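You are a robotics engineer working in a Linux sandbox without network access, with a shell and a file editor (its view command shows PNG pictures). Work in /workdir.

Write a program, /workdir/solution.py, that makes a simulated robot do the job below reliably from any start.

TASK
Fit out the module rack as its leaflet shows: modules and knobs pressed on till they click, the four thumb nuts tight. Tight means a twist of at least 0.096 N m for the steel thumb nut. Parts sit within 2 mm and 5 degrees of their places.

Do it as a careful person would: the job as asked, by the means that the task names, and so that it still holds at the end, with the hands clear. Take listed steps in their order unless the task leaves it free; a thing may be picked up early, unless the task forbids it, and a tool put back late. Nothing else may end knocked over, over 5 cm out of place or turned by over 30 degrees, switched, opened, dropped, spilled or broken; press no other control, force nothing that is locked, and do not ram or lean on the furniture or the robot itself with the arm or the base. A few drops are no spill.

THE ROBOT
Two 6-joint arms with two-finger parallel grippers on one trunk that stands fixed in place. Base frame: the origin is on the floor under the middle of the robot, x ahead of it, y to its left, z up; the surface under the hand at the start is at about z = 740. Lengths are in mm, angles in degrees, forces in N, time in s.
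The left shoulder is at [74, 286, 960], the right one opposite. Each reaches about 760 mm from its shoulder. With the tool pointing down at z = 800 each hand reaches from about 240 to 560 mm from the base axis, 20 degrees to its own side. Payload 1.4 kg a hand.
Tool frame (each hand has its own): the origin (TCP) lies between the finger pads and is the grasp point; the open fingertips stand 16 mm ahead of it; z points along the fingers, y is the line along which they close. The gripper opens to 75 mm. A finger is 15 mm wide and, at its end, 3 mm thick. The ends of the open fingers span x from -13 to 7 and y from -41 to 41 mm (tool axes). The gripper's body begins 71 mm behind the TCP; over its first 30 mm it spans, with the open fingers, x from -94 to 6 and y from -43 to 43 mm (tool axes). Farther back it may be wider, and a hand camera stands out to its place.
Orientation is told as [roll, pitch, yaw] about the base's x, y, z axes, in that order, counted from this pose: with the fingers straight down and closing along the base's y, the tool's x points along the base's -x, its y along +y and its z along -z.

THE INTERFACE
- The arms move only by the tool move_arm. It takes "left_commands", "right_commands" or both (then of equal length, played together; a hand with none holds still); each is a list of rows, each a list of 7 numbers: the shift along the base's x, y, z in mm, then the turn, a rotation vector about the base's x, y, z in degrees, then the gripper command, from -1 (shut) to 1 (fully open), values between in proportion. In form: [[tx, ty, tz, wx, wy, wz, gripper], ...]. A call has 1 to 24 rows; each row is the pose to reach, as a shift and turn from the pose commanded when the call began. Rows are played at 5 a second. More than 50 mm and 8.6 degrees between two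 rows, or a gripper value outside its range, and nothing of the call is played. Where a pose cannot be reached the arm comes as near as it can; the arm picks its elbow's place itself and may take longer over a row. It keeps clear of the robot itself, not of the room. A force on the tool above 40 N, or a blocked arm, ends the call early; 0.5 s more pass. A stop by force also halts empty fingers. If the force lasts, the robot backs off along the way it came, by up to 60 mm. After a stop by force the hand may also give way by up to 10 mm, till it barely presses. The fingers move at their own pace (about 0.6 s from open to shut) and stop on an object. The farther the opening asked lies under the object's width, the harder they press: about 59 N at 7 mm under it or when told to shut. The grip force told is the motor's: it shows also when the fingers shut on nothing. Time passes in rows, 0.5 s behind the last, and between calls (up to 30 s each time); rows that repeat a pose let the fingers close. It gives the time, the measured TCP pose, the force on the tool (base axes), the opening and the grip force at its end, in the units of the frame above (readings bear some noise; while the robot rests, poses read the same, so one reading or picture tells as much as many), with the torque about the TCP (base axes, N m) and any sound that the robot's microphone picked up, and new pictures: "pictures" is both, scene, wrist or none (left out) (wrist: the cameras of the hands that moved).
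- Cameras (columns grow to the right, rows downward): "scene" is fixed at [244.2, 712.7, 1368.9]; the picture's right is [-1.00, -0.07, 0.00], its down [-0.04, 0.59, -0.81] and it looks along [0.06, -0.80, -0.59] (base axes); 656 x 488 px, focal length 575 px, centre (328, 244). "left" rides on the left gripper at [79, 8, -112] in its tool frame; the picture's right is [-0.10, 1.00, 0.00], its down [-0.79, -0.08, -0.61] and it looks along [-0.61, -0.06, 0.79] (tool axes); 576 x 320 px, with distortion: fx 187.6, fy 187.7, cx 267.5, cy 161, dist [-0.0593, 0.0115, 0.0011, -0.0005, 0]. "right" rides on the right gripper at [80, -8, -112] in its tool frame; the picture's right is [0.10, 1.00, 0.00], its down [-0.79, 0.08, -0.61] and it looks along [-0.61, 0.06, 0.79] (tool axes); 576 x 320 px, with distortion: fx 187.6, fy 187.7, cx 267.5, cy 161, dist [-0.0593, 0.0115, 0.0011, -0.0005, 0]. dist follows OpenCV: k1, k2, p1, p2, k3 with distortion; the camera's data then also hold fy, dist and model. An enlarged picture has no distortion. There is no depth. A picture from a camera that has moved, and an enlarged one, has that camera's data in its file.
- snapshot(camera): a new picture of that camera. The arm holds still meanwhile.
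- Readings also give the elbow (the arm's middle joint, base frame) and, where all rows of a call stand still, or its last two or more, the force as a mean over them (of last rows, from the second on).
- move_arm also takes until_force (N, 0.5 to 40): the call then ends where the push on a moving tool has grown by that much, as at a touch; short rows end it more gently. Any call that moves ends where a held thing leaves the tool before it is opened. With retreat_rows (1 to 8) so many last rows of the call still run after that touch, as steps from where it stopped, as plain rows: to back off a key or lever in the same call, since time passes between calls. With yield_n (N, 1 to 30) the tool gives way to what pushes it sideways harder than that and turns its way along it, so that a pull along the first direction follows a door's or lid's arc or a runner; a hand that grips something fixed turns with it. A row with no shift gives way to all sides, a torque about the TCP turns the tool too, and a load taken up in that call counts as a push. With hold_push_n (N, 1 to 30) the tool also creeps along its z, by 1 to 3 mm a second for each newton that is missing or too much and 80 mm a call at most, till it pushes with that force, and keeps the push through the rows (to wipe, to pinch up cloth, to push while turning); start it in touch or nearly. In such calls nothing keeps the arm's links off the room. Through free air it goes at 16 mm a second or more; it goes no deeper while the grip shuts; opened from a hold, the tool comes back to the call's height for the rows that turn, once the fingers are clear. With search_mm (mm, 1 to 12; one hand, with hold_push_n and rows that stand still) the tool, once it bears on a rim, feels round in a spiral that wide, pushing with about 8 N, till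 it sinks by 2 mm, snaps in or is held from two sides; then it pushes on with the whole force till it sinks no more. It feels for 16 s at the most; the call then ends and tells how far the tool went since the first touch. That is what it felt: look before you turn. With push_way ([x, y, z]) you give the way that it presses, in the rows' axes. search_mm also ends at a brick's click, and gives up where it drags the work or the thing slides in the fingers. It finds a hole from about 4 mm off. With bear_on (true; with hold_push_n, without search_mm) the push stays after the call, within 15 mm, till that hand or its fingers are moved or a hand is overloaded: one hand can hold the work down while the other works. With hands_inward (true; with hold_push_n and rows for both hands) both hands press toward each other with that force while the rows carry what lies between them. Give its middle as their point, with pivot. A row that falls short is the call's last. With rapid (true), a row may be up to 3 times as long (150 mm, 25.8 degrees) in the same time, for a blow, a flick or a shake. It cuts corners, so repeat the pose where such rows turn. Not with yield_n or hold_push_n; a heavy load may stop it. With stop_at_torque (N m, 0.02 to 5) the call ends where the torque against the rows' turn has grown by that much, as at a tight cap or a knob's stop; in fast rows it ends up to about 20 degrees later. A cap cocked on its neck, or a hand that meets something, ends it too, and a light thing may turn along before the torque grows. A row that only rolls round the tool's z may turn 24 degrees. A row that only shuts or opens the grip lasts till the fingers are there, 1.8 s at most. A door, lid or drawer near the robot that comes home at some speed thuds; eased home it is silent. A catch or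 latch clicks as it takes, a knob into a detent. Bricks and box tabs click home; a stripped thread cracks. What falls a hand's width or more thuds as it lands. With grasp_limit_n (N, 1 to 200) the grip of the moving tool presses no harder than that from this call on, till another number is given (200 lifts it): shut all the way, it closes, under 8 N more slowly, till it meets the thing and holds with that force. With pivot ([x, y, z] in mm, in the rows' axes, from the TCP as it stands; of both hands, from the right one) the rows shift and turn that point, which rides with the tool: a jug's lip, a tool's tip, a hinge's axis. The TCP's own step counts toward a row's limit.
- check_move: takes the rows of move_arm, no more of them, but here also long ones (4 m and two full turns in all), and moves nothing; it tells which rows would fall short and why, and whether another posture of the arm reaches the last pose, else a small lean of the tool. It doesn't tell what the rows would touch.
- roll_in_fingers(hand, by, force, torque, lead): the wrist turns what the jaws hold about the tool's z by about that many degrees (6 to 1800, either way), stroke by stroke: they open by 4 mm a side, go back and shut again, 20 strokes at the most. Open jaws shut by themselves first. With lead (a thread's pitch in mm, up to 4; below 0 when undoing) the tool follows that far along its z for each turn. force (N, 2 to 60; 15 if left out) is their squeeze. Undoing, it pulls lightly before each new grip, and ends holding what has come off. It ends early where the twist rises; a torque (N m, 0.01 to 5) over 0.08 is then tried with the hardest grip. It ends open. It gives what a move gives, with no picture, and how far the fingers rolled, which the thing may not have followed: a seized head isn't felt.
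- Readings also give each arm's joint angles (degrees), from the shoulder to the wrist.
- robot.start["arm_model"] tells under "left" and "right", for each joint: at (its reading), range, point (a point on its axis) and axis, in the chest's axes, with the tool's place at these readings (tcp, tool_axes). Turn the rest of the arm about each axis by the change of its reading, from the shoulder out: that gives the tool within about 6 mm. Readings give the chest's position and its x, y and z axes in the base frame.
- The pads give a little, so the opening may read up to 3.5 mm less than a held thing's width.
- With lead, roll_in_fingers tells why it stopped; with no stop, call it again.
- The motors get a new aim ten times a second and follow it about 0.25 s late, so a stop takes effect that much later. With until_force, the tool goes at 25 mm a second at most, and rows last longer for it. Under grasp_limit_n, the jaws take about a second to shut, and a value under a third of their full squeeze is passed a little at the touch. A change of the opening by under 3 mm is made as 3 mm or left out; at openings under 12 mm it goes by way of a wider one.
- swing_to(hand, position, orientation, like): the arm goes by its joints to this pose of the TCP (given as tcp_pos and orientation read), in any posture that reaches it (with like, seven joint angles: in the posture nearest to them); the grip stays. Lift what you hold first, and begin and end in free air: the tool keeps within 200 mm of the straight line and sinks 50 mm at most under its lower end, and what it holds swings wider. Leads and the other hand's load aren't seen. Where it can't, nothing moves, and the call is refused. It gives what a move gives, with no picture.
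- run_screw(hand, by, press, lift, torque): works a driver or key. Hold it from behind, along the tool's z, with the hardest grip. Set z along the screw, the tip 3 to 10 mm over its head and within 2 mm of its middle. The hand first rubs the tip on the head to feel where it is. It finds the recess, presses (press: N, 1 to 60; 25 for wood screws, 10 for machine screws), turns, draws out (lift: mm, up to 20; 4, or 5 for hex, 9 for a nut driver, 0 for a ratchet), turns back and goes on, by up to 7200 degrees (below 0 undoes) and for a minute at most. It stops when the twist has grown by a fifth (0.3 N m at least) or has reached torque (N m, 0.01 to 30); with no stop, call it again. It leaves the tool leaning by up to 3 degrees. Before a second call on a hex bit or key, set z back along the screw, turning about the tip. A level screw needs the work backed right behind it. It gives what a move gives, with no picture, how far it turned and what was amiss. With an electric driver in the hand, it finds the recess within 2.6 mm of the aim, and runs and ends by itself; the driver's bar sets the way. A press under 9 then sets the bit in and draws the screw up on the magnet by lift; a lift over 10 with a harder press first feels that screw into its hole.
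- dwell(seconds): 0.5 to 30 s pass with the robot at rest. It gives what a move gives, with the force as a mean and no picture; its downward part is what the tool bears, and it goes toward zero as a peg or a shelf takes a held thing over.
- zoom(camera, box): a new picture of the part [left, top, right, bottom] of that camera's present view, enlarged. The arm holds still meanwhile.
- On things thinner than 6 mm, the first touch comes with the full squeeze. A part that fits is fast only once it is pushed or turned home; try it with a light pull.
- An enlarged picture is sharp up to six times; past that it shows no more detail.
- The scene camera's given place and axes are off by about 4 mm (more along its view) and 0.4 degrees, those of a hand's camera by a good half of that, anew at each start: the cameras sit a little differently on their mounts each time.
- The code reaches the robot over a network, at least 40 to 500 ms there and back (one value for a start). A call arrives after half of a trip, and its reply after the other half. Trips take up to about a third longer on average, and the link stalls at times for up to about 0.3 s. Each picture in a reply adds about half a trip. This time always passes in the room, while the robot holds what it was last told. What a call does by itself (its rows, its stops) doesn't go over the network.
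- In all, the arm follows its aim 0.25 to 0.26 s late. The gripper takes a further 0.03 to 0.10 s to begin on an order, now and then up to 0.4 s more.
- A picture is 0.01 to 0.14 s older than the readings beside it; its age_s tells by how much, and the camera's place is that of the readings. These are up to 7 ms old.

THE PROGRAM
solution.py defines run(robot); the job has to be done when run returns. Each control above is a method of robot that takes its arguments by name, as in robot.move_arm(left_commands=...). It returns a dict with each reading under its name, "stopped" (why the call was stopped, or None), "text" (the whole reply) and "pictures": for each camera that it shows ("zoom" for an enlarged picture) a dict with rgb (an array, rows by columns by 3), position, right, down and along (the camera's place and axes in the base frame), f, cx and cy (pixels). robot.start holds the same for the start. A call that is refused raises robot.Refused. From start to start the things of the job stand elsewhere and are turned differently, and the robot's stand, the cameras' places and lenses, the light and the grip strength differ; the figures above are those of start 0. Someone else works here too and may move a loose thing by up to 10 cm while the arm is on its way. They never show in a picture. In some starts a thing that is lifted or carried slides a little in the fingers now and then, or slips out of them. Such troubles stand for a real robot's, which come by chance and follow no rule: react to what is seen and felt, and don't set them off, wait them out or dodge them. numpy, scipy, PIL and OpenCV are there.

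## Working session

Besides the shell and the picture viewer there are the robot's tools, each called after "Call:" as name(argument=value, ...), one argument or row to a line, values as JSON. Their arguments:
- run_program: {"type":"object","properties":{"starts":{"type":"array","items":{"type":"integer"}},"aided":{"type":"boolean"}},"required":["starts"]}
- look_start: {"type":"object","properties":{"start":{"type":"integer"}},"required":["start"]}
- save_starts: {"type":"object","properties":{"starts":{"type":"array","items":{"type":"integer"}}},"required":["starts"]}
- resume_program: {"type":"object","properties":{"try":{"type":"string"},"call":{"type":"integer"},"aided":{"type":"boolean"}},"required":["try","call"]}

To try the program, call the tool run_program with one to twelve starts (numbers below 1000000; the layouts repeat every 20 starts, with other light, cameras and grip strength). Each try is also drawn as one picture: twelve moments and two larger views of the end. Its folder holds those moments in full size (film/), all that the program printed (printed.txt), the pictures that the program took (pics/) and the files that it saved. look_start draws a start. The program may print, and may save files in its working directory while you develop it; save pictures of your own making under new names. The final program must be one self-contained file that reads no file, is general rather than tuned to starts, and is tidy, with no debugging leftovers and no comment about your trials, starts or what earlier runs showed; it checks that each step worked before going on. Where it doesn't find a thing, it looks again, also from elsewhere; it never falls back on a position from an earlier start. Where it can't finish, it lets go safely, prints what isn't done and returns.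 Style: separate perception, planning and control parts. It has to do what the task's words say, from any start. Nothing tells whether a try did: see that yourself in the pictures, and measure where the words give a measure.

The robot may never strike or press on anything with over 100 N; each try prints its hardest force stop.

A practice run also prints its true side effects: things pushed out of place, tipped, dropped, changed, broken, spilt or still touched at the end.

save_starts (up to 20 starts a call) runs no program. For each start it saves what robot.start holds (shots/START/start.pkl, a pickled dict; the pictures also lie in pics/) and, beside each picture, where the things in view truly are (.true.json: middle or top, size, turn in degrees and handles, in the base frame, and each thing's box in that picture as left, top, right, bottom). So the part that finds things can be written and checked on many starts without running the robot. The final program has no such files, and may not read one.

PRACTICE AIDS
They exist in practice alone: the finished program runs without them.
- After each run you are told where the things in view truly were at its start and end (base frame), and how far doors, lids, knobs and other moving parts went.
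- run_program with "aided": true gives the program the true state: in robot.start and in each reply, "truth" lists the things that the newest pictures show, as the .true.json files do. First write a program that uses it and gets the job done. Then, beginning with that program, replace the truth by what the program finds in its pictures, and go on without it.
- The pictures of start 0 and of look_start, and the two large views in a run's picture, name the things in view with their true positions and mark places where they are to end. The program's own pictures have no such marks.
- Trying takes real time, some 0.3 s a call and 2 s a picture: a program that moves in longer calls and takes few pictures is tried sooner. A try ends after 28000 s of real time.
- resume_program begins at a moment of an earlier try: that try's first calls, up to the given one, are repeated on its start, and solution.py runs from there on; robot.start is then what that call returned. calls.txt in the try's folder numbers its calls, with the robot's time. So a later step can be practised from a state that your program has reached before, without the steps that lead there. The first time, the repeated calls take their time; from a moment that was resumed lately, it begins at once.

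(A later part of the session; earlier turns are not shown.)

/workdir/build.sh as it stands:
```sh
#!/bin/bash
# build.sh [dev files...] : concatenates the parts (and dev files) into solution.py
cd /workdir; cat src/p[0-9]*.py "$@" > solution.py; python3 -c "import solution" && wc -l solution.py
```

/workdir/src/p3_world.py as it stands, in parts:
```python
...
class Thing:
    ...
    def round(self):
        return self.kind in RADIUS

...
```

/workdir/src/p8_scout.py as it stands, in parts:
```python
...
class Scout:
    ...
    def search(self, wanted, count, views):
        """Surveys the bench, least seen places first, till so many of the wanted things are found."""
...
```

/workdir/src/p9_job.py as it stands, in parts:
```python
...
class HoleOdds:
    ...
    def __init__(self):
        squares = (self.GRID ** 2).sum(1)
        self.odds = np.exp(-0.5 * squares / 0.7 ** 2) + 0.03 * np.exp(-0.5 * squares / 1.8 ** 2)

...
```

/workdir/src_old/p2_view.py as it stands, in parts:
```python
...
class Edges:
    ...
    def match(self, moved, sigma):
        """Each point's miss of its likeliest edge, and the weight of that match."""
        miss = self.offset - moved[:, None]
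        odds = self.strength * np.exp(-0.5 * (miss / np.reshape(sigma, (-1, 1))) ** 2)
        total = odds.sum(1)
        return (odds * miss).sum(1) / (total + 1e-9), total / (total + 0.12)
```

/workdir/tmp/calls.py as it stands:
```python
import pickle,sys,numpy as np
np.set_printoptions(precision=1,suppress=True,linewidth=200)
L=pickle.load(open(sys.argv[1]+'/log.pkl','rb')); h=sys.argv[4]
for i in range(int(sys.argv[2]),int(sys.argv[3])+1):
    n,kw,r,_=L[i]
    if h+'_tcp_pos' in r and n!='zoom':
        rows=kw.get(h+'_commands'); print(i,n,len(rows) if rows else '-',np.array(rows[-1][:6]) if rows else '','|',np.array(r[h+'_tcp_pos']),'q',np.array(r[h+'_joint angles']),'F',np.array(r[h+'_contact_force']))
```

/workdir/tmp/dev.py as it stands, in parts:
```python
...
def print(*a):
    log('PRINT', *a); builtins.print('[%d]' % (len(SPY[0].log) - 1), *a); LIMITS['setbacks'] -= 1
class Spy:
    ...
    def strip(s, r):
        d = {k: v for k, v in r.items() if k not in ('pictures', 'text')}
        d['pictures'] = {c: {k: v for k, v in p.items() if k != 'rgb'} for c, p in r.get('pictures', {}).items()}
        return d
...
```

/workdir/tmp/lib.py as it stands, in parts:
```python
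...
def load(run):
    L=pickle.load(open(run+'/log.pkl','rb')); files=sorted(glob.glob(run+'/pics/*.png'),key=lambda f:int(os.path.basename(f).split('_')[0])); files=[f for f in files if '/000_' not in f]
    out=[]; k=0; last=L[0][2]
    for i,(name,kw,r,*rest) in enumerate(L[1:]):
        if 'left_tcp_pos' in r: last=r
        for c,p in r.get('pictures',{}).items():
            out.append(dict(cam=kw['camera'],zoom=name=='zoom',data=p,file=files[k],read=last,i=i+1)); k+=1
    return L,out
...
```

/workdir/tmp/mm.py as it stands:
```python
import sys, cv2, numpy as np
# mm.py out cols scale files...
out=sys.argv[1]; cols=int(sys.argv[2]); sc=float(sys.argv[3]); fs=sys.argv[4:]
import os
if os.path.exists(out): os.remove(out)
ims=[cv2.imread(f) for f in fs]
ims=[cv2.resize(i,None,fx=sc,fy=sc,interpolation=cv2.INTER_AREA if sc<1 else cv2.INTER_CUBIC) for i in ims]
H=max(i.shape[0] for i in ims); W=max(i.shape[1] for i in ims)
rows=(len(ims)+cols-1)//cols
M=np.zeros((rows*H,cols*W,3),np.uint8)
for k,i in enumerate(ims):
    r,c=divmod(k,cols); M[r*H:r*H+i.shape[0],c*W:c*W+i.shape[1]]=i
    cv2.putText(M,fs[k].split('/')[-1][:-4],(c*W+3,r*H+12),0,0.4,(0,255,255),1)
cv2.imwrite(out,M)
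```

View /workdir/tmp/m.png

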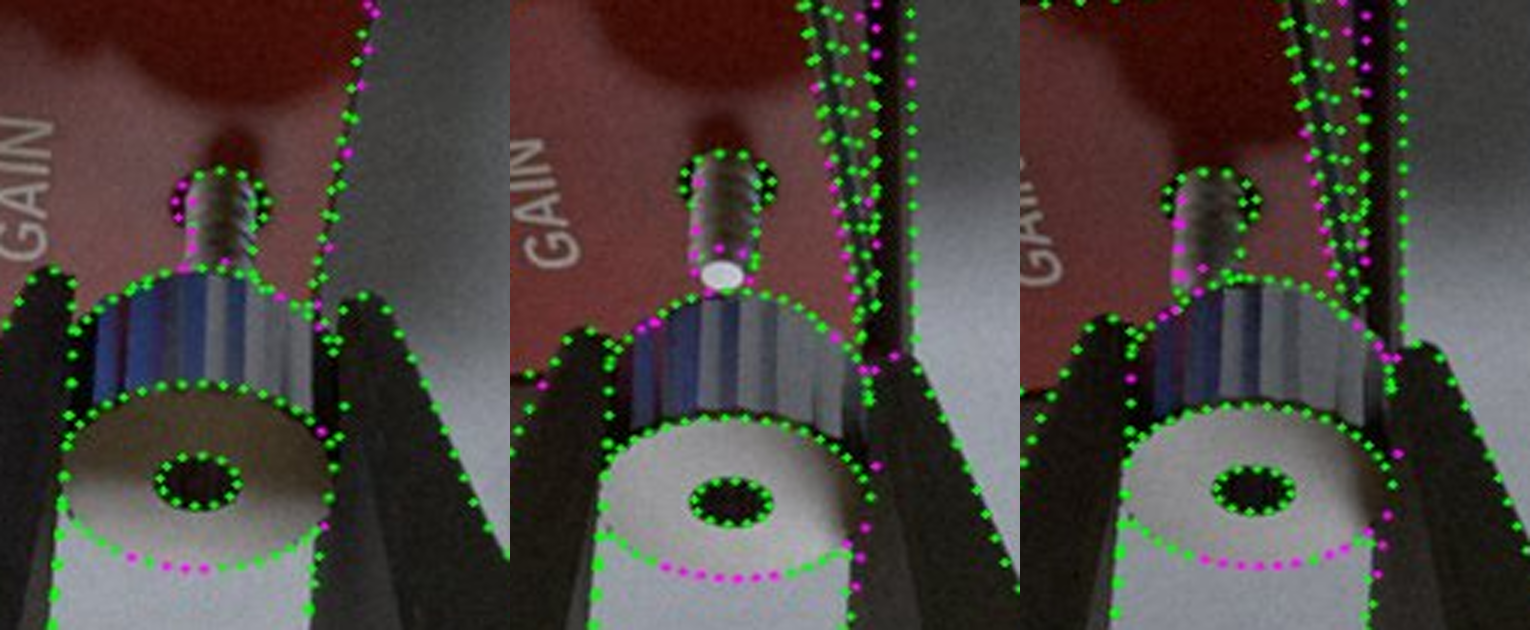

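```bash
cd /workdir; python3 - <<'EOF'
import re,numpy as np,glob
res={'nut':[],'knob':[],'module':[]}
for f in glob.glob('/workdir/runs/0[23][0-9]_start*/trace.txt'):
    if int(f.split('/')[3][:3])<28: continue
    g=[]
    for l in open(f):
        if 'PICKED' in l: g=[]
        if ' dip ' in l and 'gap' in l: g.append(list(map(float,re.search(r'gap \[(.*?)\]',l).group(1).split())))
        if 'MOUNTED' in l and g: res['nut' if 'nut' in l else 'knob' if 'knob' in l else 'module'].append((len(g),*g[-1]))
        if 'find its seat' in l: print(f[14:26],l.strip())
for k,v in res.items():
    v=np.array(v); r=np.hypot(v[:,1],v[:,2])
    print(k,len(v),'taps pct',np.percentile(v[:,0],[50,75,90,97,100]),'radius pct',np.percentile(r,[50,75,90,97,100]).round(1),'mean',v[:,1:3].mean(0).round(2))
EOF
```

```text
033_start256 [340] PRINT Setback: the thumb nut does not find its seat.
033_start256 [436] PRINT Setback: the thumb nut does not find its seat.
nut 133 taps pct [ 4.  6.  8. 12. 33.] radius pct [0.8 1.2 1.5 2.  3.3] mean [0.22 0.07]
knob 236 taps pct [ 4.  7.  9. 16. 39.] radius pct [0.8 1.1 1.5 1.9 3.9] mean [-0.47  0.08]
module 139 taps pct [1. 1. 1. 2. 2.] radius pct [0.8 1.1 1.6 2.1 3.2] mean [ 0.06 -0.09]
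```

```bash
cd /workdir; sed -i 's/+ 0.03 \* np.exp(-0.5 \* squares \/ 1.8/+ 0.07 * np.exp(-0.5 * squares \/ 1.8/' src/p9_job.py; grep -n "1.8 \*\* 2" src/p9_job.py; awk -F'[][]' '$2>=374 && $2<=402' runs/033_start243/trace.txt | grep -v "verdict\|NOPLAN" | cut -c1-170; python3 tmp/calls.py runs/033_start243 384 394 left; python3 tmp/mm.py tmp/m.png 2 1 runs/033_start243/o0{382,386,388}.jpg $(ls runs/033_start243/o039[1-9].jpg | head -1)
```

```text
161:        self.odds = np.exp(-0.5 * squares / 0.7 ** 2) + 0.07 * np.exp(-0.5 * squares / 1.8 ** 2)
[374]    press (4.0,) [-0.6  0.  -2.8  0.1  0.1  0.1] gap [-0.7  0.1  1.2] F[-1.7  1.6  2.3] Mz 0.0 op 25.5
[375]     ! {'heard': 'snap'}
[375]    press (21, 0.0) [-0.1 -0.2  0.1  0.1  0.   0.2] gap [-0.2 -0.1  0.1] F[ 1.  -0.2 -1.3] Mz 0.02 op 25.5
[376]    fingers F[ 0.6 -0.7 -0.8] Mz 0.0 op 34.5 moved [ 0.6 -0.4  0.1]
[376]  MOUNTED green module True 980.70
[377]    go [ 1.6 -1.5  1.8 -0.2 -0.3 -0. ]
[378]     see l f352 cam [-0.1  0.2  0.5 -0.  -0.  -0. ] R0.72 B0.84 rm0.74 bm0.78 ym0.79 gm0.75
[378]    height 0.54
[378] FIT module green True 983.10 cpu 26.79
[378]  PLAN thumb nut final cost 2.6/1.9 left w18/34 yaw-18 tilt7 roll0 -> [-60.  63.  66.] a0 yaw-46 tilt8 roll0 cpu 0
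[380]     see l f537 cam [-2.8  1.3  0.6 -0.1 -0.1  0. ] R0.71 B0.85 rm0.81 bm0.67 tn0.81
[381]    go [ 0.8 -1.5 -2.4 -0.2  0.   0.1]
[382]     see l f736 cam [-1.7  0.4 -0.2  0.   0.1  0.1] R0.81 rm0.77 tn0.80
[383]    go [-1.6  1.6 -3.8  0.6  0.6  0.3]
[384]    dip [ 0.5  0.  -1.8 -0.1  0.  -0. ] F[-1.4 -0.1  1.1] Mz 0.02 op 34.5
[385]    fingers F[-0.3 -0.4  2.5] Mz 0.03 op 17.7 moved [-0.1  0.  -0.5]
[386]     see l f740 cam [-0.1 -0.2  0.8  0.1  0.1  0.1] R0.79 tn0.82 held [ 0.1 -0.  -0.   0.   0.5 -0. ]
[388]     see l f740 cam [-0.2  0.  -0.1  0.   0.  -0. ] B0.05 rm0.28 tn0.75 held [ 0.   0.1 -0.1 -0.1  0.3  0. ]
[388]  PICKED thumb nut [ 0.2  0.1 -2.4 -0.1  0.8  0. ] 1001.50
[390]     ! {'stopped': 'stopped in row 14 (left hand): the arm was blocked; the commanded pose is now the measured one'}
[390] PRINT Setback: the left arm stopped: stopped in row 14 (left hand): the arm was blocked; the commanded pose is now the measured one.
[393]     see l f740 cam [ 1.2 -0.1  0.6 -0.1  0.1 -0.2] R0.72 rm0.78 bm0.74 ym0.49 tn0.72 tn0.68 held [ 0.2 -0.   0.8 -0.   0.5  0. ]
[393]  PLAN thumb nut via cost 3.0/1.9 left w18/34 yaw-18 tilt7 roll0 -> [-50. 164.  -0.] a0 yaw14 tilt9 roll-0 cpu 0
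[395]     see l f355 cam [ 0.4 -0.5  0.5  0.1  0.2  0.1] R0.77 B0.84 rm0.82 bm0.77 tn0.76 ylk0.80 gsk0.82 held [ 0.1 -0.   0.1  0.4  0.3 -0.1]
[396]    go [-0.9  0.3 -1.5  0.   0.1  0.2]
[397]     see l f740 cam [-0.1  0.2 -0.1 -0.   0.1 -0. ] tn0.70 ylk0.74 held [-0.  -0.1 -0.1  0.   0.1 -0. ]
[398]    dip [-0.7  0.5  2.2 -0.   0.1  0.1] F[-0.7 -0.4  5.6] Mz 0.06 op 17.4
[399]    dip [-0.1 -0.1  1.8 -0.  -0.  -0.1] F[-0.2  0.3  7.4] Mz 0.03 op 17.4
[400]    fingers F[-1.3  2.6  8.3] Mz 0.09 op 35.4 moved [ 0.2  2.2 -1.1]
[401]  SET thumb nut 1029.10
[401]  PLAN thumb nut final cost 2.8/1.4 left w18/34 yaw-156 tilt-7 roll-1 -> [-60.  63.  66.] a0 yaw-46 tilt-7 roll-0 cpu 0
384 move_arm 11 [ -1.7  -2.5 -30.   -1.1   0.1  -1. ] | [516.  167.1 766.6] q [15.9 69.   0.  45.5 64.4 88.8 -1.2] F [-1.4 -0.1  1.1]
385 move_arm 5 [0. 0. 0. 0. 0. 0.] | [516.1 167.  766.6] q [16.  68.9  0.  45.6 64.3 88.8 -1.2] F [-0.3 -0.4  2.5]
387 move_arm 10 [ 1.4  0.1 79.8 -0.1 -0.2  0. ] | [512.3 168.3 834.6] q [15.9 67.8  0.  32.5 79.9 88.7 -1.2] F [ 8.1 -3.3  1.1]
389 move_arm 8 [-1.9  0.7 12.9  0.2  0.7  0. ] | [517.  167.1 855.1] q [15.9 69.   0.  25.3 84.6 88.7 -1.2] F [ 4.9 -1.7  1.8]
390 move_arm 14 [-159.9  -26.    -3.2   -3.5   -1.1  -31.7] | [343.5 151.8 841.7] q [ 28.2  26.2   0.  104.4  49.4  86.  -20.1] F [-3.8  2.8 -3. ]
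391 move_arm 7 [ 2.4 -1.  18.5 -0.4 -0.7  0. ] | [347.9 149.8 858.3] q [ 28.1  24.8   0.  102.2  52.1  85.9 -20.1] F [-1.2  1.  -3.6]
392 swing_to -  | [347.8 150.  858.4] q [ 28.1  24.8   0.  102.2  52.1  86.  -20.1] F [ 1.6 -0.6  0.9]
394 move_arm 15 [11.7 89.3 -7.8  5.  -3.3 60.9] | [358.9 237.1 848. ] q [ 10.4  20.8   0.  110.5  46.7  93.   22.3] F [ 3.1 -1.9  0.1]
```

View /workdir/tmp/m.png

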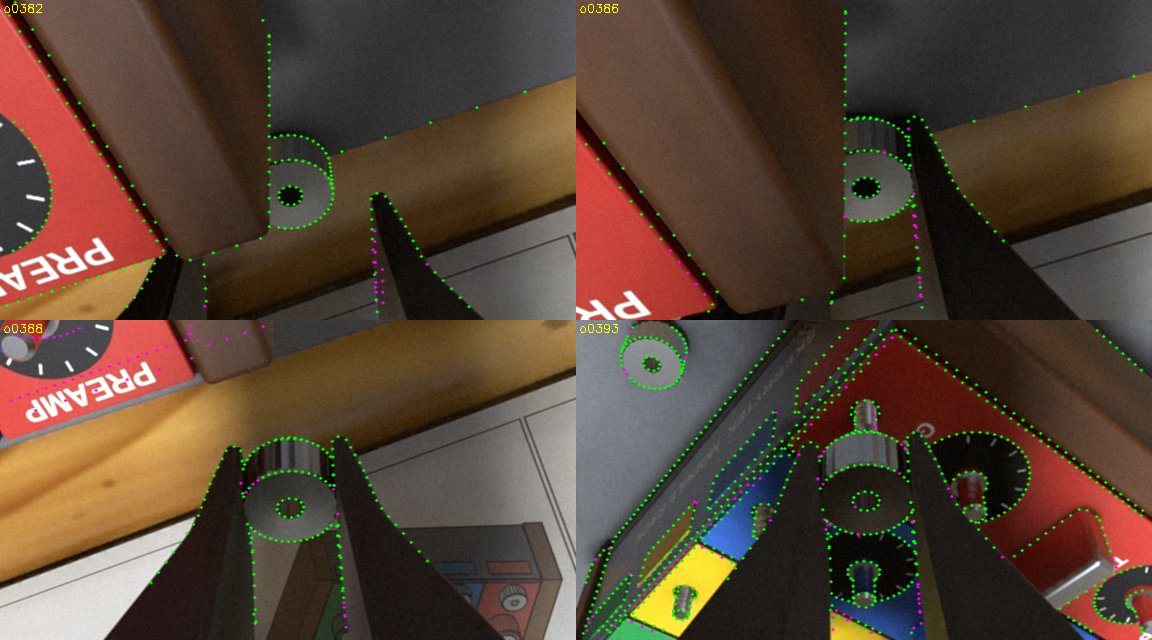

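```bash
cd /workdir; cat > tmp/poor.py <<'EOF'
import re,numpy as np,glob,pickle
np.set_printoptions(precision=0,suppress=True,linewidth=200)
rows=[]
for f in sorted(glob.glob('/workdir/runs/03[0-9]_start*/trace.txt')):
    try: L=pickle.load(open(f.replace('trace.txt','log.pkl'),'rb'))
    except Exception: continue
    for l in open(f):
        m=re.match(r'\[(\d+)\]\s+see (.) f(\d+) cam \[(.*?)\](.*)',l)
        if not m: continue
        n=int(m.group(1)); h={'l':'left','r':'right'}[m.group(2)]; sc=[float(x) for x in re.findall(r' (?:R|B)(\d\.\d\d)',m.group(5))]
        if not sc or n>=len(L) or n<26: continue
        k=n
        while h+'_joint angles' not in L[k][2]: k-=1
        rows.append((f[14:26],n,h,max(sc),np.linalg.norm(list(map(float,m.group(4).split()))[:3]),np.array(L[k][2][h+'_joint angles']),np.array(L[k][2][h+'_contact_force'])))
Q=np.array([r[5] for r in rows]); S=np.array([r[3] for r in rows]); C=np.array([r[4] for r in rows]); print(len(rows))
for name,j,edges in (('elbow',3,[0,30,35,40,45,50,60,80,200]),('wristpitch',4,[-90,0,40,60,70,75,80,90]),('shoulder',1,[-90,20,40,50,60,65,70,120])):
    print(name,' | '.join('%d..: n%d poor%.0f%% corr%.1f'%(a,((Q[:,j]>=a)&(Q[:,j]<b)).sum(),100*(S[(Q[:,j]>=a)&(Q[:,j]<b)]<.35).mean(),np.percentile(C[(Q[:,j]>=a)&(Q[:,j]<b)],90)) for a,b in zip(edges,edges[1:]) if ((Q[:,j]>=a)&(Q[:,j]<b)).any()))
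for r in rows:
    if r[5][3]<46 and (r[3]<.35 or r[4]>5): print(r[0],r[1],r[2][0],r[3],round(r[4],1),r[5],r[6])
EOF
python3 tmp/poor.py
```

```text
7589
elbow 0..: n47 poor4% corr2.2 | 30..: n75 poor3% corr2.4 | 35..: n162 poor2% corr1.8 | 40..: n223 poor1% corr1.7 | 45..: n322 poor0% corr1.6 | 50..: n887 poor0% corr1.6 | 60..: n2372 poor1% corr1.4 | 80..: n3501 poor0% corr1.4
wristpitch -90..: n147 poor0% corr1.3 | 0..: n1542 poor0% corr1.2 | 40..: n3362 poor1% corr1.4 | 60..: n1678 poor1% corr1.6 | 70..: n457 poor0% corr1.9 | 75..: n262 poor1% corr2.1 | 80..: n141 poor1% corr1.8
shoulder -90..: n892 poor0% corr1.4 | 20..: n2630 poor1% corr1.4 | 40..: n2263 poor1% corr1.4 | 50..: n1489 poor1% corr1.6 | 60..: n196 poor1% corr1.9 | 65..: n90 poor2% corr2.0 | 70..: n29 poor14% corr1.4
030_start205 33 r 0.55 5.6 [ 53.  58.   0.  38.  66. 105.  29.] [-4. -4. -1.]
030_start205 56 r 0.62 5.9 [  3.  57.   0.  42.  68.  76. -43.] [-5.  0. -1.]
030_start205 105 r 0.28 1.8 [ 38.  60.   0.  40.  83.  56. -92.] [ 0. -0.  1.]
030_start205 149 r 0.18 2.0 [ 32.  68.   0.  22.  74. 103.  27.] [7. 3. 1.]
030_start205 151 r 0.18 0.0 [28. 53.  0. 43. 80. 94. 22.] [-12.  -5.  -3.]
032_start233 577 r 0.04 0.1 [20. 75.  0. 21. 45. 65.  2.] [-8. -3.  0.]
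032_start233 676 r 0.34 0.4 [34. 58.  0. 38. 54. 91.  0.] [-7. -4. -1.]
033_start243 388 l 0.05 0.2 [16. 68.  0. 32. 80. 89. -1.] [ 8. -3.  1.]
033_start252 401 l 0.05 0.5 [22. 72.  0. 42. 37. 87. 26.] [-2.  2.  4.]
035_start294 640 r 0.33 0.3 [25. 75.  0. 36. 35. 83. 31.] [-9. -5.  3.]
035_start294 642 r 0.08 0.3 [25. 74.  0. 31. 41. 83. 31.] [-2. -2. -2.]
```

```bash
cd /workdir && ./build.sh tmp/dev.py
```

```text
3054 solution.py
```

Call:
run_program(
  starts=[314,313,307,315,318,302,309,311,317,300,304,310],
)

```text
start 314: the program ran to its end; ended at 2609 s after 1116 calls; force stops 0; side effects: none; picture: runs/036_start314/film.png
truly, at the start (base frame, mm): red module middle [521.0, -175.0, 786.0], turned -90.0 degrees; large red knob middle [339.0, 65.0, 758.0], turned -13.0 degrees; small red knob middle [351.0, 249.0, 758.0], turned 39.0 degrees; blue module middle [549.0, 234.0, 770.0], turned 78.0 degrees; large blue knob middle [400.0, 148.0, 758.0], turned -121.0 degrees; small blue knob middle [401.0, -137.0, 758.0], turned -64.0 degrees; steel thumb nut middle [394.0, 87.0, 756.0], turned -124.0 degrees; yellow module middle [521.0, -100.0, 786.0], turned -90.0 degrees; large yellow knob middle [328.0, 19.0, 758.0], turned 33.0 degrees; small yellow knob middle [314.0, -37.0, 758.0], turned -48.0 degrees; green module middle [503.0, 364.0, 770.0], turned -72.0 degrees; large green knob middle [322.0, -139.0, 758.0], turned -61.0 degrees; small green knob middle [293.0, 255.0, 758.0], turned 88.0 degrees; steel thumb nut middle [425.0, -72.0, 756.0], turned 34.0 degrees; grey project board middle [451.0, 70.0, 745.0], turned -90.0 degrees; module rack middle [511.0, 70.0, 787.0], turned -90.0 degrees
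truly, at the end (base frame, mm): red module middle [472.0, 137.0, 799.0], turned -89.0 degrees; large red knob middle [446.0, 136.0, 826.0], turned 105.0 degrees; steel thumb nut middle [412.0, 136.0, 822.0], turned -164.0 degrees; blue module middle [472.0, 95.0, 799.0], turned -89.0 degrees; small blue knob middle [518.0, 95.0, 826.0], turned -45.0 degrees; steel thumb nut middle [413.0, 52.0, 822.0], turned 102.0 degrees; yellow module middle [473.0, 53.0, 799.0], turned -89.0 degrees; large yellow knob middle [447.0, 52.0, 826.0], turned -21.0 degrees; small yellow knob middle [519.0, 53.0, 826.0], turned -27.0 degrees; steel thumb nut middle [413.0, 10.0, 822.0], turned 10.0 degrees; green module middle [473.0, 11.0, 799.0], turned -89.0 degrees; small green knob middle [519.0, 11.0, 826.0], turned -14.0 degrees; tape tray middle [354.0, 525.0, 765.0], turned -90.0 degrees; folded teal t-shirt middle [465.0, -429.0, 769.0], turned -89.0 degrees; folded teal t-shirt middle [482.0, -424.0, 749.0], turned -91.0 degrees; cassette middle [506.0, 455.0, 775.0], turned 177.0 degrees
[1116] The rack is fitted out.

start 313: the program ran to its end; ended at 2355 s after 1141 calls; force stops 0; side effects: none; picture: runs/036_start313/film.png
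truly, at the start (base frame, mm): red module middle [521.0, -225.0, 786.0], turned -90.0 degrees; large red knob middle [406.0, 195.0, 758.0], turned -139.0 degrees; small red knob middle [408.0, 6.0, 758.0], turned -84.0 degrees; steel thumb nut middle [358.0, -1.0, 756.0], turned -5.0 degrees; blue module middle [521.0, 190.0, 786.0], turned -90.0 degrees; large blue knob middle [372.0, -107.0, 758.0], turned -127.0 degrees; small blue knob middle [265.0, -48.0, 748.0], turned -95.0 degrees; steel thumb nut middle [353.0, 131.0, 756.0], turned -26.0 degrees; yellow module middle [543.0, -127.0, 770.0], turned 92.0 degrees; large yellow knob middle [406.0, -154.0, 758.0], turned -108.0 degrees; small yellow knob middle [402.0, 85.0, 758.0], turned -63.0 degrees; steel thumb nut middle [627.0, -16.0, 749.0], turned 89.0 degrees; green module middle [619.0, 301.0, 770.0], turned -11.0 degrees; large green knob middle [408.0, -208.0, 758.0], turned -124.0 degrees; small green knob middle [397.0, 360.0, 748.0], turned 180.0 degrees; steel thumb nut middle [358.0, 183.0, 756.0], turned 59.0 degrees
truly, at the end (base frame, mm): red module middle [477.0, 88.0, 799.0], turned -89.0 degrees; large red knob middle [451.0, 87.0, 826.0], turned 169.0 degrees; small red knob middle [523.0, 89.0, 826.0], turned 166.0 degrees; steel thumb nut middle [418.0, 3.0, 822.0], turned -26.0 degrees; blue module middle [478.0, 46.0, 799.0], turned -89.0 degrees; large blue knob middle [452.0, 45.0, 826.0], turned -76.0 degrees; small blue knob middle [524.0, 47.0, 826.0], turned 71.0 degrees; steel thumb nut middle [418.0, 45.0, 822.0], turned -21.0 degrees; yellow module middle [478.0, 4.0, 799.0], turned -89.0 degrees; large yellow knob middle [452.0, 3.0, 826.0], turned 170.0 degrees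; small yellow knob middle [524.0, 5.0, 826.0], turned 28.0 degrees; steel thumb nut middle [419.0, -39.0, 822.0], turned -78.0 degrees; green module middle [479.0, -38.0, 799.0], turned -89.0 degrees; large green knob middle [453.0, -39.0, 826.0], turned -59.0 degrees; small green knob middle [525.0, -37.0, 826.0], turned 80.0 degrees; steel thumb nut middle [417.0, 87.0, 822.0], turned 21.0 degrees
[1064] Setback: the green small knob is not as it was last seen.
[1141] The rack is fitted out.

start 307: the program ran to its end; ended at 2633 s after 1115 calls; force stops 0; side effects: none; picture: runs/036_start307/film.png
truly, at the start (base frame, mm): red module middle [492.0, -219.0, 770.0], turned 90.0 degrees; large red knob middle [403.0, -107.0, 758.0], turned 1.0 degrees; small red knob middle [364.0, 102.0, 758.0], turned -2.0 degrees; steel thumb nut middle [335.0, 60.0, 756.0], turned 115.0 degrees; blue module middle [554.0, 177.0, 770.0], turned -106.0 degrees; large blue knob middle [638.0, 50.0, 751.0], turned 95.0 degrees; small blue knob middle [276.0, -84.0, 748.0], turned -156.0 degrees; steel thumb nut middle [403.0, 107.0, 756.0], turned -169.0 degrees; yellow module middle [521.0, -150.0, 786.0], turned -90.0 degrees; large yellow knob middle [361.0, -67.0, 758.0], turned 88.0 degrees; small yellow knob middle [308.0, -129.0, 758.0], turned 58.0 degrees; steel thumb nut middle [370.0, 18.0, 756.0], turned -178.0 degrees; green module middle [438.0, 280.0, 770.0], turned -91.0 degrees; large green knob middle [275.0, -46.0, 753.0], turned -93.0 degrees; small green knob middle [427.0, 333.0, 758.0], turned -141.0 degrees; steel thumb nut middle [409.0, -43.0, 756.0], turned -154.0 degrees
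truly, at the end (base frame, mm): red module middle [511.0, 83.0, 799.0], turned -90.0 degrees; large red knob middle [485.0, 83.0, 826.0], turned 63.0 degrees; small red knob middle [557.0, 83.0, 826.0], turned 9.0 degrees; steel thumb nut middle [451.0, 41.0, 822.0], turned -112.0 degrees; blue module middle [511.0, 41.0, 799.0], turned -90.0 degrees; large blue knob middle [485.0, 41.0, 826.0], turned 58.0 degrees; small blue knob middle [557.0, 41.0, 826.0], turned -101.0 degrees; steel thumb nut middle [451.0, 83.0, 822.0], turned -163.0 degrees; yellow module middle [511.0, -1.0, 799.0], turned -90.0 degrees; large yellow knob middle [485.0, -1.0, 826.0], turned -166.0 degrees; small yellow knob middle [557.0, -1.0, 826.0], turned 135.0 degrees; steel thumb nut middle [451.0, -1.0, 822.0], turned -34.0 degrees; green module middle [511.0, -43.0, 799.0], turned -90.0 degrees; large green knob middle [485.0, -43.0, 826.0], turned -76.0 degrees; small green knob middle [557.0, -43.0, 826.0], turned -166.0 degrees; steel thumb nut middle [451.0, -43.0, 822.0], turned -84.0 degrees
[1115] The rack is fitted out.

start 315: the program ran to its end; ended at 2452 s after 1156 calls; force stops 0; side effects: none; picture: runs/036_start315/film.png
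truly, at the start (base frame, mm): red module middle [522.0, -229.0, 770.0], turned -84.0 degrees; large red knob middle [560.0, -66.0, 758.0], turned 124.0 degrees; steel thumb nut middle [344.0, 63.0, 756.0], turned 17.0 degrees; blue module middle [435.0, 164.0, 770.0], turned -87.0 degrees; large blue knob middle [282.0, 186.0, 758.0], turned 86.0 degrees; small blue knob middle [372.0, -203.0, 758.0], turned 18.0 degrees; steel thumb nut middle [592.0, -7.0, 746.0], turned -136.0 degrees; yellow module middle [471.0, -150.0, 786.0], turned -90.0 degrees; large yellow knob middle [327.0, 19.0, 758.0], turned -75.0 degrees; small yellow knob middle [277.0, -81.0, 758.0], turned 24.0 degrees; steel thumb nut middle [390.0, 215.0, 756.0], turned 139.0 degrees; green module middle [478.0, 304.0, 770.0], turned -75.0 degrees; large green knob middle [257.0, -253.0, 758.0], turned -33.0 degrees; small green knob middle [216.0, 199.0, 748.0], turned -88.0 degrees; steel thumb nut middle [277.0, -12.0, 756.0], turned -50.0 degrees; module rack middle [461.0, 20.0, 787.0], turned -90.0 degrees
truly, at the end (base frame, mm): red module middle [424.0, 85.0, 799.0], turned -91.0 degrees; large red knob middle [398.0, 85.0, 826.0], turned 137.0 degrees; small red knob middle [470.0, 84.0, 826.0], turned -15.0 degrees; steel thumb nut middle [363.0, 1.0, 822.0], turned -166.0 degrees; blue module middle [424.0, 43.0, 799.0], turned -90.0 degrees; large blue knob middle [398.0, 43.0, 826.0], turned -164.0 degrees; small blue knob middle [470.0, 42.0, 826.0], turned -52.0 degrees; steel thumb nut middle [363.0, -41.0, 822.0], turned 14.0 degrees; yellow module middle [423.0, 1.0, 799.0], turned -91.0 degrees; large yellow knob middle [397.0, 1.0, 826.0], turned -74.0 degrees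; small yellow knob middle [469.0, 0.0, 826.0], turned -84.0 degrees; steel thumb nut middle [364.0, 85.0, 822.0], turned -99.0 degrees; green module middle [423.0, -41.0, 799.0], turned -91.0 degrees; large green knob middle [397.0, -41.0, 826.0], turned 50.0 degrees; small green knob middle [469.0, -42.0, 826.0], turned 91.0 degrees; steel thumb nut middle [364.0, 43.0, 822.0], turned 28.0 degrees
[97] Setback: the fingers did not close on the thumb nut as planned.
[1156] The rack is fitted out.

start 318: the program ran to its end; ended at 2065 s after 992 calls; force stops 0; side effects: none; picture: runs/036_start318/film.png
truly, at the start (base frame, mm): red module middle [613.0, -158.0, 769.0], turned 3.0 degrees; large red knob middle [355.0, 134.0, 758.0], turned 91.0 degrees; small red knob middle [380.0, -57.0, 758.0], turned -174.0 degrees; steel thumb nut middle [338.0, 190.0, 756.0], turned -69.0 degrees; blue module middle [498.0, 217.0, 770.0], turned -91.0 degrees; large blue knob middle [359.0, 76.0, 758.0], turned -112.0 degrees; small blue knob middle [315.0, -188.0, 758.0], turned 95.0 degrees; steel thumb nut middle [614.0, 132.0, 756.0], turned 105.0 degrees; yellow module middle [503.0, -91.0, 770.0], turned -68.0 degrees; large yellow knob middle [385.0, -98.0, 758.0], turned -1.0 degrees; small yellow knob middle [394.0, 186.0, 758.0], turned -164.0 degrees; steel thumb nut middle [350.0, 20.0, 756.0], turned -160.0 degrees; green module middle [536.0, 338.0, 770.0], turned -81.0 degrees; large green knob middle [371.0, -221.0, 758.0], turned -94.0 degrees; small green knob middle [307.0, 280.0, 758.0], turned 62.0 degrees; steel thumb nut middle [371.0, 248.0, 756.0], turned 106.0 degrees
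truly, at the end (base frame, mm): red module middle [475.0, 140.0, 799.0], turned -89.0 degrees; large red knob middle [449.0, 139.0, 826.0], turned -163.0 degrees; small red knob middle [521.0, 141.0, 826.0], turned -90.0 degrees; steel thumb nut middle [418.0, 12.0, 822.0], turned -62.0 degrees; blue module middle [476.0, 98.0, 799.0], turned -88.0 degrees; large blue knob middle [450.0, 97.0, 826.0], turned 33.0 degrees; small blue knob middle [522.0, 99.0, 826.0], turned 109.0 degrees; steel thumb nut middle [416.0, 96.0, 822.0], turned -167.0 degrees; yellow module middle [477.0, 56.0, 799.0], turned -89.0 degrees; large yellow knob middle [451.0, 55.0, 826.0], turned 58.0 degrees; small yellow knob middle [523.0, 57.0, 826.0], turned -146.0 degrees; steel thumb nut middle [417.0, 54.0, 822.0], turned -95.0 degrees; green module middle [478.0, 14.0, 799.0], turned -89.0 degrees; large green knob middle [452.0, 13.0, 826.0], turned 166.0 degrees; small green knob middle [524.0, 15.0, 826.0], turned -46.0 degrees; steel thumb nut middle [415.0, 138.0, 822.0], turned 34.0 degrees
[992] The rack is fitted out.

start 302: the program ran to its end; ended at 2107 s after 911 calls; force stops 0; side effects: none; picture: runs/036_start302/film.png
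truly, at the start (base frame, mm): red module middle [471.0, -125.0, 786.0], turned -90.0 degrees; large red knob middle [310.0, 217.0, 758.0], turned 82.0 degrees; small red knob middle [557.0, 147.0, 758.0], turned 48.0 degrees; steel thumb nut middle [303.0, -19.0, 756.0], turned -49.0 degrees; blue module middle [471.0, 290.0, 786.0], turned -90.0 degrees; large blue knob middle [357.0, 244.0, 758.0], turned -152.0 degrees; steel thumb nut middle [346.0, 288.0, 756.0], turned 71.0 degrees; yellow module middle [461.0, -35.0, 770.0], turned 87.0 degrees; large yellow knob middle [293.0, 265.0, 758.0], turned -148.0 degrees; small yellow knob middle [256.0, -31.0, 758.0], turned 145.0 degrees; steel thumb nut middle [577.0, 18.0, 749.0], turned -90.0 degrees; green module middle [432.0, 410.0, 770.0], turned -64.0 degrees; large green knob middle [358.0, -133.0, 758.0], turned -127.0 degrees; small green knob middle [555.0, 351.0, 758.0], turned -46.0 degrees; steel thumb nut middle [316.0, 123.0, 756.0], turned 97.0 degrees; grey project board middle [401.0, 120.0, 745.0], turned -90.0 degrees
truly, at the end (base frame, mm): red module middle [461.0, 183.0, 799.0], turned -90.0 degrees; large red knob middle [435.0, 184.0, 826.0], turned -150.0 degrees; small red knob middle [507.0, 183.0, 826.0], turned 32.0 degrees; steel thumb nut middle [401.0, 100.0, 822.0], turned 22.0 degrees; blue module middle [461.0, 141.0, 799.0], turned -90.0 degrees; large blue knob middle [435.0, 141.0, 826.0], turned -104.0 degrees; small blue knob middle [507.0, 141.0, 826.0], turned 42.0 degrees; steel thumb nut middle [401.0, 184.0, 822.0], turned 167.0 degrees; yellow module middle [461.0, 99.0, 799.0], turned -90.0 degrees; large yellow knob middle [435.0, 99.0, 826.0], turned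 -52.0 degrees; small yellow knob middle [507.0, 99.0, 826.0], turned -179.0 degrees; steel thumb nut middle [401.0, 58.0, 822.0], turned 117.0 degrees; green module middle [461.0, 57.0, 799.0], turned -90.0 degrees; large green knob middle [435.0, 57.0, 826.0], turned -48.0 degrees; small green knob middle [507.0, 57.0, 826.0], turned -102.0 degrees; steel thumb nut middle [401.0, 142.0, 822.0], turned -122.0 degrees
[911] The rack is fitted out.

start 309: the program ran to its end; ended at 2354 s after 987 calls; force stops 0; side effects: none; picture: runs/036_start309/film.png
truly, at the start (base frame, mm): red module middle [521.0, -225.0, 786.0], turned -90.0 degrees; large red knob middle [382.0, -78.0, 758.0], turned -25.0 degrees; small red knob middle [373.0, 94.0, 758.0], turned -135.0 degrees; steel thumb nut middle [329.0, 172.0, 756.0], turned 126.0 degrees; blue module middle [521.0, 190.0, 786.0], turned -90.0 degrees; large blue knob middle [336.0, 220.0, 758.0], turned 90.0 degrees; small blue knob middle [414.0, -259.0, 758.0], turned 17.0 degrees; steel thumb nut middle [314.0, 17.0, 756.0], turned -87.0 degrees; yellow module middle [521.0, -150.0, 786.0], turned -90.0 degrees; large yellow knob middle [332.0, -144.0, 758.0], turned 168.0 degrees; small yellow knob middle [375.0, 29.0, 758.0], turned -37.0 degrees; steel thumb nut middle [405.0, -163.0, 756.0], turned -41.0 degrees; green module middle [545.0, 291.0, 770.0], turned -178.0 degrees; large green knob middle [615.0, -197.0, 758.0], turned -173.0 degrees; small green knob middle [284.0, 349.0, 748.0], turned -93.0 degrees; steel thumb nut middle [419.0, -128.0, 756.0], turned -91.0 degrees
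truly, at the end (base frame, mm): red module middle [511.0, 83.0, 799.0], turned -90.0 degrees; large red knob middle [485.0, 83.0, 826.0], turned 11.0 degrees; small red knob middle [557.0, 83.0, 826.0], turned -85.0 degrees; steel thumb nut middle [451.0, 83.0, 822.0], turned -29.0 degrees; blue module middle [511.0, 41.0, 799.0], turned -90.0 degrees; large blue knob middle [485.0, 41.0, 826.0], turned 9.0 degrees; small blue knob middle [557.0, 41.0, 826.0], turned -41.0 degrees; steel thumb nut middle [451.0, -1.0, 822.0], turned -128.0 degrees; yellow module middle [511.0, -1.0, 799.0], turned -90.0 degrees; large yellow knob middle [485.0, -1.0, 826.0], turned -134.0 degrees; small yellow knob middle [557.0, -1.0, 826.0], turned 41.0 degrees; steel thumb nut middle [451.0, 41.0, 822.0], turned 77.0 degrees; green module middle [511.0, -43.0, 799.0], turned -90.0 degrees; large green knob middle [485.0, -43.0, 826.0], turned 173.0 degrees; small green knob middle [557.0, -43.0, 826.0], turned 129.0 degrees; steel thumb nut middle [451.0, -43.0, 822.0], turned 59.0 degrees
[987] The rack is fitted out.

start 311: the program ran to its end; ended at 2098 s after 943 calls; force stops 0; side effects: none; picture: runs/036_start311/film.png
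truly, at the start (base frame, mm): red module middle [521.0, -325.0, 786.0], turned -90.0 degrees; large red knob middle [318.0, -180.0, 758.0], turned -84.0 degrees; small red knob middle [613.0, -29.0, 758.0], turned -103.0 degrees; steel thumb nut middle [377.0, -144.0, 756.0], turned -105.0 degrees; blue module middle [521.0, 90.0, 786.0], turned -90.0 degrees; large blue knob middle [428.0, 113.0, 758.0], turned 80.0 degrees; small blue knob middle [298.0, -113.0, 758.0], turned -170.0 degrees; steel thumb nut middle [611.0, 26.0, 756.0], turned 170.0 degrees; yellow module middle [513.0, -223.0, 770.0], turned 85.0 degrees; large yellow knob middle [407.0, -208.0, 758.0], turned 28.0 degrees; small yellow knob middle [359.0, -248.0, 758.0], turned 147.0 degrees; steel thumb nut middle [361.0, 104.0, 756.0], turned -136.0 degrees; green module middle [568.0, 178.0, 770.0], turned 54.0 degrees; large green knob middle [366.0, -303.0, 758.0], turned 96.0 degrees; small green knob middle [271.0, 102.0, 748.0], turned 104.0 degrees; steel thumb nut middle [354.0, 0.0, 756.0], turned -54.0 degrees
truly, at the end (base frame, mm): red module middle [477.0, -20.0, 799.0], turned -91.0 degrees; large red knob middle [451.0, -20.0, 826.0], turned -31.0 degrees; small red knob middle [523.0, -21.0, 826.0], turned -122.0 degrees; steel thumb nut middle [415.0, -145.0, 822.0], turned -8.0 degrees; blue module middle [476.0, -62.0, 799.0], turned -91.0 degrees; large blue knob middle [450.0, -62.0, 826.0], turned 35.0 degrees; small blue knob middle [522.0, -63.0, 826.0], turned 163.0 degrees; steel thumb nut middle [417.0, -19.0, 822.0], turned -175.0 degrees; yellow module middle [476.0, -104.0, 799.0], turned -91.0 degrees; large yellow knob middle [450.0, -104.0, 826.0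], turned 107.0 degrees; small yellow knob middle [522.0, -105.0, 826.0], turned 73.0 degrees; steel thumb nut middle [416.0, -61.0, 822.0], turned -71.0 degrees; green module middle [475.0, -146.0, 799.0], turned -91.0 degrees; large green knob middle [449.0, -146.0, 826.0], turned 137.0 degrees; small green knob middle [521.0, -147.0, 826.0], turned 152.0 degrees; steel thumb nut middle [416.0, -103.0, 822.0], turned -150.0 degrees
[943] The rack is fitted out.

start 317: the program ran to its end; ended at 2738 s after 1143 calls; force stops 0; side effects: none; picture: runs/036_start317/film.png
truly, at the start (base frame, mm): red module middle [361.0, -241.0, 770.0], turned 169.0 degrees; large red knob middle [287.0, -128.0, 758.0], turned -78.0 degrees; small red knob middle [396.0, 90.0, 758.0], turned 175.0 degrees; steel thumb nut middle [330.0, 123.0, 756.0], turned 9.0 degrees; blue module middle [471.0, 140.0, 786.0], turned -90.0 degrees; large blue knob middle [257.0, -55.0, 758.0], turned -152.0 degrees; small blue knob middle [444.0, -319.0, 758.0], turned -3.0 degrees; steel thumb nut middle [349.0, -60.0, 756.0], turned -85.0 degrees; yellow module middle [471.0, -200.0, 786.0], turned -90.0 degrees; large yellow knob middle [260.0, 132.0, 758.0], turned -90.0 degrees; small yellow knob middle [583.0, -50.0, 748.0], turned 92.0 degrees; steel thumb nut middle [312.0, -29.0, 756.0], turned 28.0 degrees; green module middle [471.0, 215.0, 786.0], turned -90.0 degrees; large green knob middle [424.0, -249.0, 758.0], turned -170.0 degrees; small green knob middle [515.0, 277.0, 758.0], turned 8.0 degrees; steel thumb nut middle [579.0, -224.0, 749.0], turned 92.0 degrees
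truly, at the end (base frame, mm): red module middle [461.0, 34.0, 799.0], turned -90.0 degrees; large red knob middle [435.0, 33.0, 826.0], turned -15.0 degrees; small red knob middle [507.0, 34.0, 826.0], turned -102.0 degrees; steel thumb nut middle [401.0, -50.0, 822.0], turned 57.0 degrees; blue module middle [461.0, -8.0, 799.0], turned -90.0 degrees; large blue knob middle [435.0, -9.0, 826.0], turned -37.0 degrees; small blue knob middle [507.0, -8.0, 826.0], turned -56.0 degrees; steel thumb nut middle [401.0, -8.0, 822.0], turned -2.0 degrees; yellow module middle [461.0, -50.0, 799.0], turned -90.0 degrees; large yellow knob middle [435.0, -50.0, 826.0], turned -152.0 degrees; small yellow knob middle [507.0, -51.0, 826.0], turned -60.0 degrees; steel thumb nut middle [401.0, 34.0, 822.0], turned 79.0 degrees; green module middle [461.0, -92.0, 799.0], turned -90.0 degrees; large green knob middle [435.0, -92.0, 826.0], turned -139.0 degrees; small green knob middle [507.0, -92.0, 826.0], turned -119.0 degrees; steel thumb nut middle [401.0, -92.0, 822.0], turned 119.0 degrees
[529] Setback: the thumb nut is not as it was last seen.
[1014] Setback: the yellow small knob is not to be seen.
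[1143] The rack is fitted out.

start 300: the program ran to its end; ended at 2691 s after 1203 calls; force stops 0; side effects: none; picture: runs/036_start300/film.png
truly, at the start (base frame, mm): red module middle [383.0, -290.0, 770.0], turned -109.0 degrees; large red knob middle [284.0, -206.0, 758.0], turned -75.0 degrees; small red knob middle [214.0, 119.0, 758.0], turned 132.0 degrees; steel thumb nut middle [256.0, 156.0, 756.0], turned -63.0 degrees; blue module middle [421.0, 140.0, 786.0], turned -90.0 degrees; large blue knob middle [297.0, 147.0, 758.0], turned 65.0 degrees; small blue knob middle [283.0, -324.0, 758.0], turned 140.0 degrees; steel thumb nut middle [253.0, 78.0, 756.0], turned -112.0 degrees; yellow module middle [421.0, -200.0, 786.0], turned -90.0 degrees; large yellow knob middle [288.0, -104.0, 758.0], turned 164.0 degrees; small yellow knob middle [291.0, -27.0, 758.0], turned -56.0 degrees; steel thumb nut middle [235.0, -85.0, 756.0], turned -152.0 degrees; green module middle [455.0, 242.0, 770.0], turned -28.0 degrees; large green knob middle [282.0, -271.0, 758.0], turned 132.0 degrees; small green knob middle [170.0, 267.0, 748.0], turned 85.0 degrees; steel thumb nut middle [226.0, -209.0, 756.0], turned 110.0 degrees
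truly, at the end (base frame, mm): red module middle [411.0, 33.0, 799.0], turned -90.0 degrees; blue module middle [411.0, -9.0, 799.0], turned -90.0 degrees; large blue knob middle [385.0, -9.0, 826.0], turned 13.0 degrees; yellow module middle [411.0, -51.0, 799.0], turned -90.0 degrees; large yellow knob middle [385.0, -51.0, 826.0], turned 75.0 degrees; small yellow knob middle [457.0, -51.0, 826.0], turned -69.0 degrees; green module middle [411.0, -93.0, 799.0], turned -90.0 degrees; large green knob middle [385.0, -94.0, 826.0], turned 178.0 degrees; small green knob middle [457.0, -93.0, 826.0], turned -87.0 degrees; steel thumb nut middle [351.0, -94.0, 822.0], turned 32.0 degrees; tape tray middle [254.0, 425.0, 765.0], turned -90.0 degrees; cassette middle [406.0, 415.0, 775.0], turned -180.0 degrees; folded teal t-shirt middle [365.0, -529.0, 769.0], turned -89.0 degrees; cassette middle [406.0, 355.0, 775.0], turned 177.0 degrees; cassette middle [406.0, 475.0, 775.0], turned -177.0 degrees; folded teal t-shirt middle [382.0, -524.0, 749.0], turned -91.0 degrees
[159] Setback: the red module has shifted in the fingers.
[961] Setback: the green small knob is not as it was last seen.
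[1000] Setback: the green small knob is not to be seen.
[1075] Setback: the green small knob is not to be seen.
[1203] The rack is fitted out.

start 304: the program ran to its end; ended at 2129 s after 1016 calls; force stops 0; side effects: none; picture: runs/036_start304/film.png
truly, at the start (base frame, mm): red module middle [571.0, -225.0, 786.0], turned -90.0 degrees; large red knob middle [445.0, -172.0, 758.0], turned 114.0 degrees; small red knob middle [430.0, -34.0, 758.0], turned 125.0 degrees; steel thumb nut middle [394.0, 180.0, 756.0], turned -87.0 degrees; blue module middle [571.0, 190.0, 786.0], turned -90.0 degrees; large blue knob middle [384.0, 82.0, 758.0], turned -121.0 degrees; small blue knob middle [320.0, -240.0, 748.0], turned 91.0 degrees; steel thumb nut middle [387.0, 27.0, 756.0], turned 92.0 degrees; yellow module middle [571.0, -150.0, 786.0], turned -90.0 degrees; large yellow knob middle [440.0, 122.0, 758.0], turned 11.0 degrees; small yellow knob middle [453.0, 45.0, 758.0], turned -110.0 degrees; steel thumb nut middle [647.0, -104.0, 756.0], turned -43.0 degrees; green module middle [518.0, 259.0, 770.0], turned 104.0 degrees; large green knob middle [326.0, -129.0, 753.0], turned 72.0 degrees; small green knob middle [339.0, 139.0, 758.0], turned 25.0 degrees; steel thumb nut middle [588.0, -105.0, 756.0], turned 31.0 degrees
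truly, at the end (base frame, mm): red module middle [561.0, 83.0, 799.0], turned -89.0 degrees; large red knob middle [535.0, 83.0, 826.0], turned 136.0 degrees; small red knob middle [607.0, 83.0, 826.0], turned -155.0 degrees; steel thumb nut middle [501.0, -43.0, 822.0], turned -163.0 degrees; blue module middle [561.0, 41.0, 799.0], turned -90.0 degrees; large blue knob middle [535.0, 41.0, 826.0], turned -19.0 degrees; small blue knob middle [607.0, 41.0, 826.0], turned 122.0 degrees; steel thumb nut middle [501.0, -1.0, 822.0], turned -159.0 degrees; yellow module middle [561.0, -1.0, 799.0], turned -90.0 degrees; large yellow knob middle [535.0, -1.0, 826.0], turned -14.0 degrees; small yellow knob middle [607.0, -1.0, 826.0], turned -74.0 degrees; steel thumb nut middle [501.0, 41.0, 822.0], turned -20.0 degrees; green module middle [561.0, -43.0, 799.0], turned -90.0 degrees; large green knob middle [535.0, -43.0, 826.0], turned 117.0 degrees; small green knob middle [607.0, -43.0, 826.0], turned -43.0 degrees; steel thumb nut middle [501.0, 83.0, 822.0], turned 41.0 degrees
[226] Setback: the thumb nut is not as it was last seen.
[1016] The rack is fitted out.

start 310: the program ran to its end; ended at 3021 s after 1220 calls; force stops 0; side effects: none; picture: runs/036_start310/film.png
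truly, at the start (base frame, mm): red module middle [571.0, -275.0, 786.0], turned -90.0 degrees; large red knob middle [375.0, 129.0, 758.0], turned -85.0 degrees; small red knob middle [454.0, 151.0, 758.0], turned 30.0 degrees; steel thumb nut middle [389.0, 81.0, 756.0], turned -147.0 degrees; blue module middle [571.0, 140.0, 786.0], turned -90.0 degrees; large blue knob middle [461.0, 106.0, 758.0], turned -139.0 degrees; small blue knob middle [310.0, -63.0, 748.0], turned 90.0 degrees; steel thumb nut middle [427.0, -29.0, 756.0], turned -102.0 degrees; yellow module middle [571.0, -200.0, 786.0], turned -90.0 degrees; large yellow knob middle [427.0, 18.0, 758.0], turned 66.0 degrees; small yellow knob middle [437.0, -74.0, 758.0], turned -120.0 degrees; steel thumb nut middle [520.0, 94.0, 756.0], turned -164.0 degrees; green module middle [502.0, 236.0, 770.0], turned 92.0 degrees; large green knob middle [311.0, -279.0, 751.0], turned -85.0 degrees; small green knob middle [356.0, 286.0, 758.0], turned -115.0 degrees; steel thumb nut middle [448.0, -188.0, 756.0], turned 78.0 degrees
truly, at the end (base frame, mm): red module middle [340.0, -45.0, 799.0], turned 21.0 degrees; large red knob middle [349.0, -69.0, 826.0], turned -69.0 degrees; small red knob middle [323.0, -2.0, 826.0], turned -142.0 degrees; steel thumb nut middle [400.0, -86.0, 822.0], turned -40.0 degrees; blue module middle [379.0, -30.0, 800.0], turned 21.0 degrees; large blue knob middle [388.0, -55.0, 827.0], turned 17.0 degrees; small blue knob middle [363.0, 13.0, 829.0], turned -22.0 degrees; steel thumb nut middle [439.0, -71.0, 822.0], turned -39.0 degrees; yellow module middle [418.0, -15.0, 799.0], turned 21.0 degrees; large yellow knob middle [427.0, -39.0, 826.0], turned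 110.0 degrees; small yellow knob middle [423.0, -122.0, 758.0], turned -122.0 degrees; steel thumb nut middle [361.0, -101.0, 822.0], turned 28.0 degrees; green module middle [457.0, 0.0, 799.0], turned 21.0 degrees; large green knob middle [467.0, -24.0, 826.0], turned -179.0 degrees; steel thumb nut middle [479.0, -56.0, 822.0], turned -155.0 degrees; module rack middle [398.0, -22.0, 787.0], turned 21.0 degrees
[98] Setback: the right arm stopped: stopped in row 9 (right hand): the held thing left the tool; the commanded pose is now the measured one.
[833] Setback: the left arm stopped: stopped in row 5 (left hand): the held thing left the tool; the commanded pose is now the measured one.
[1014] Setback: the blue small knob has shifted in the fingers.
[1044] Setback: the left hand does not see the rack.
[1060] Setback: the left hand does not see the rack.
[1076] Setback: the left hand does not see the rack.
[1092] Setback: the left hand does not see the rack.
[1108] Setback: the left hand does not see the rack.
[1124] Setback: the left hand does not see the rack.
[1140] Setback: the left hand does not see the rack.
[1156] Setback: the left hand does not see the rack.
[1172] Setback: the left hand does not see the rack.
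[1188] Setback: the left hand does not see the rack.
[1204] Setback: the left hand does not see the rack.
[1220] Setback: the left hand does not see the rack.
ABORT
```

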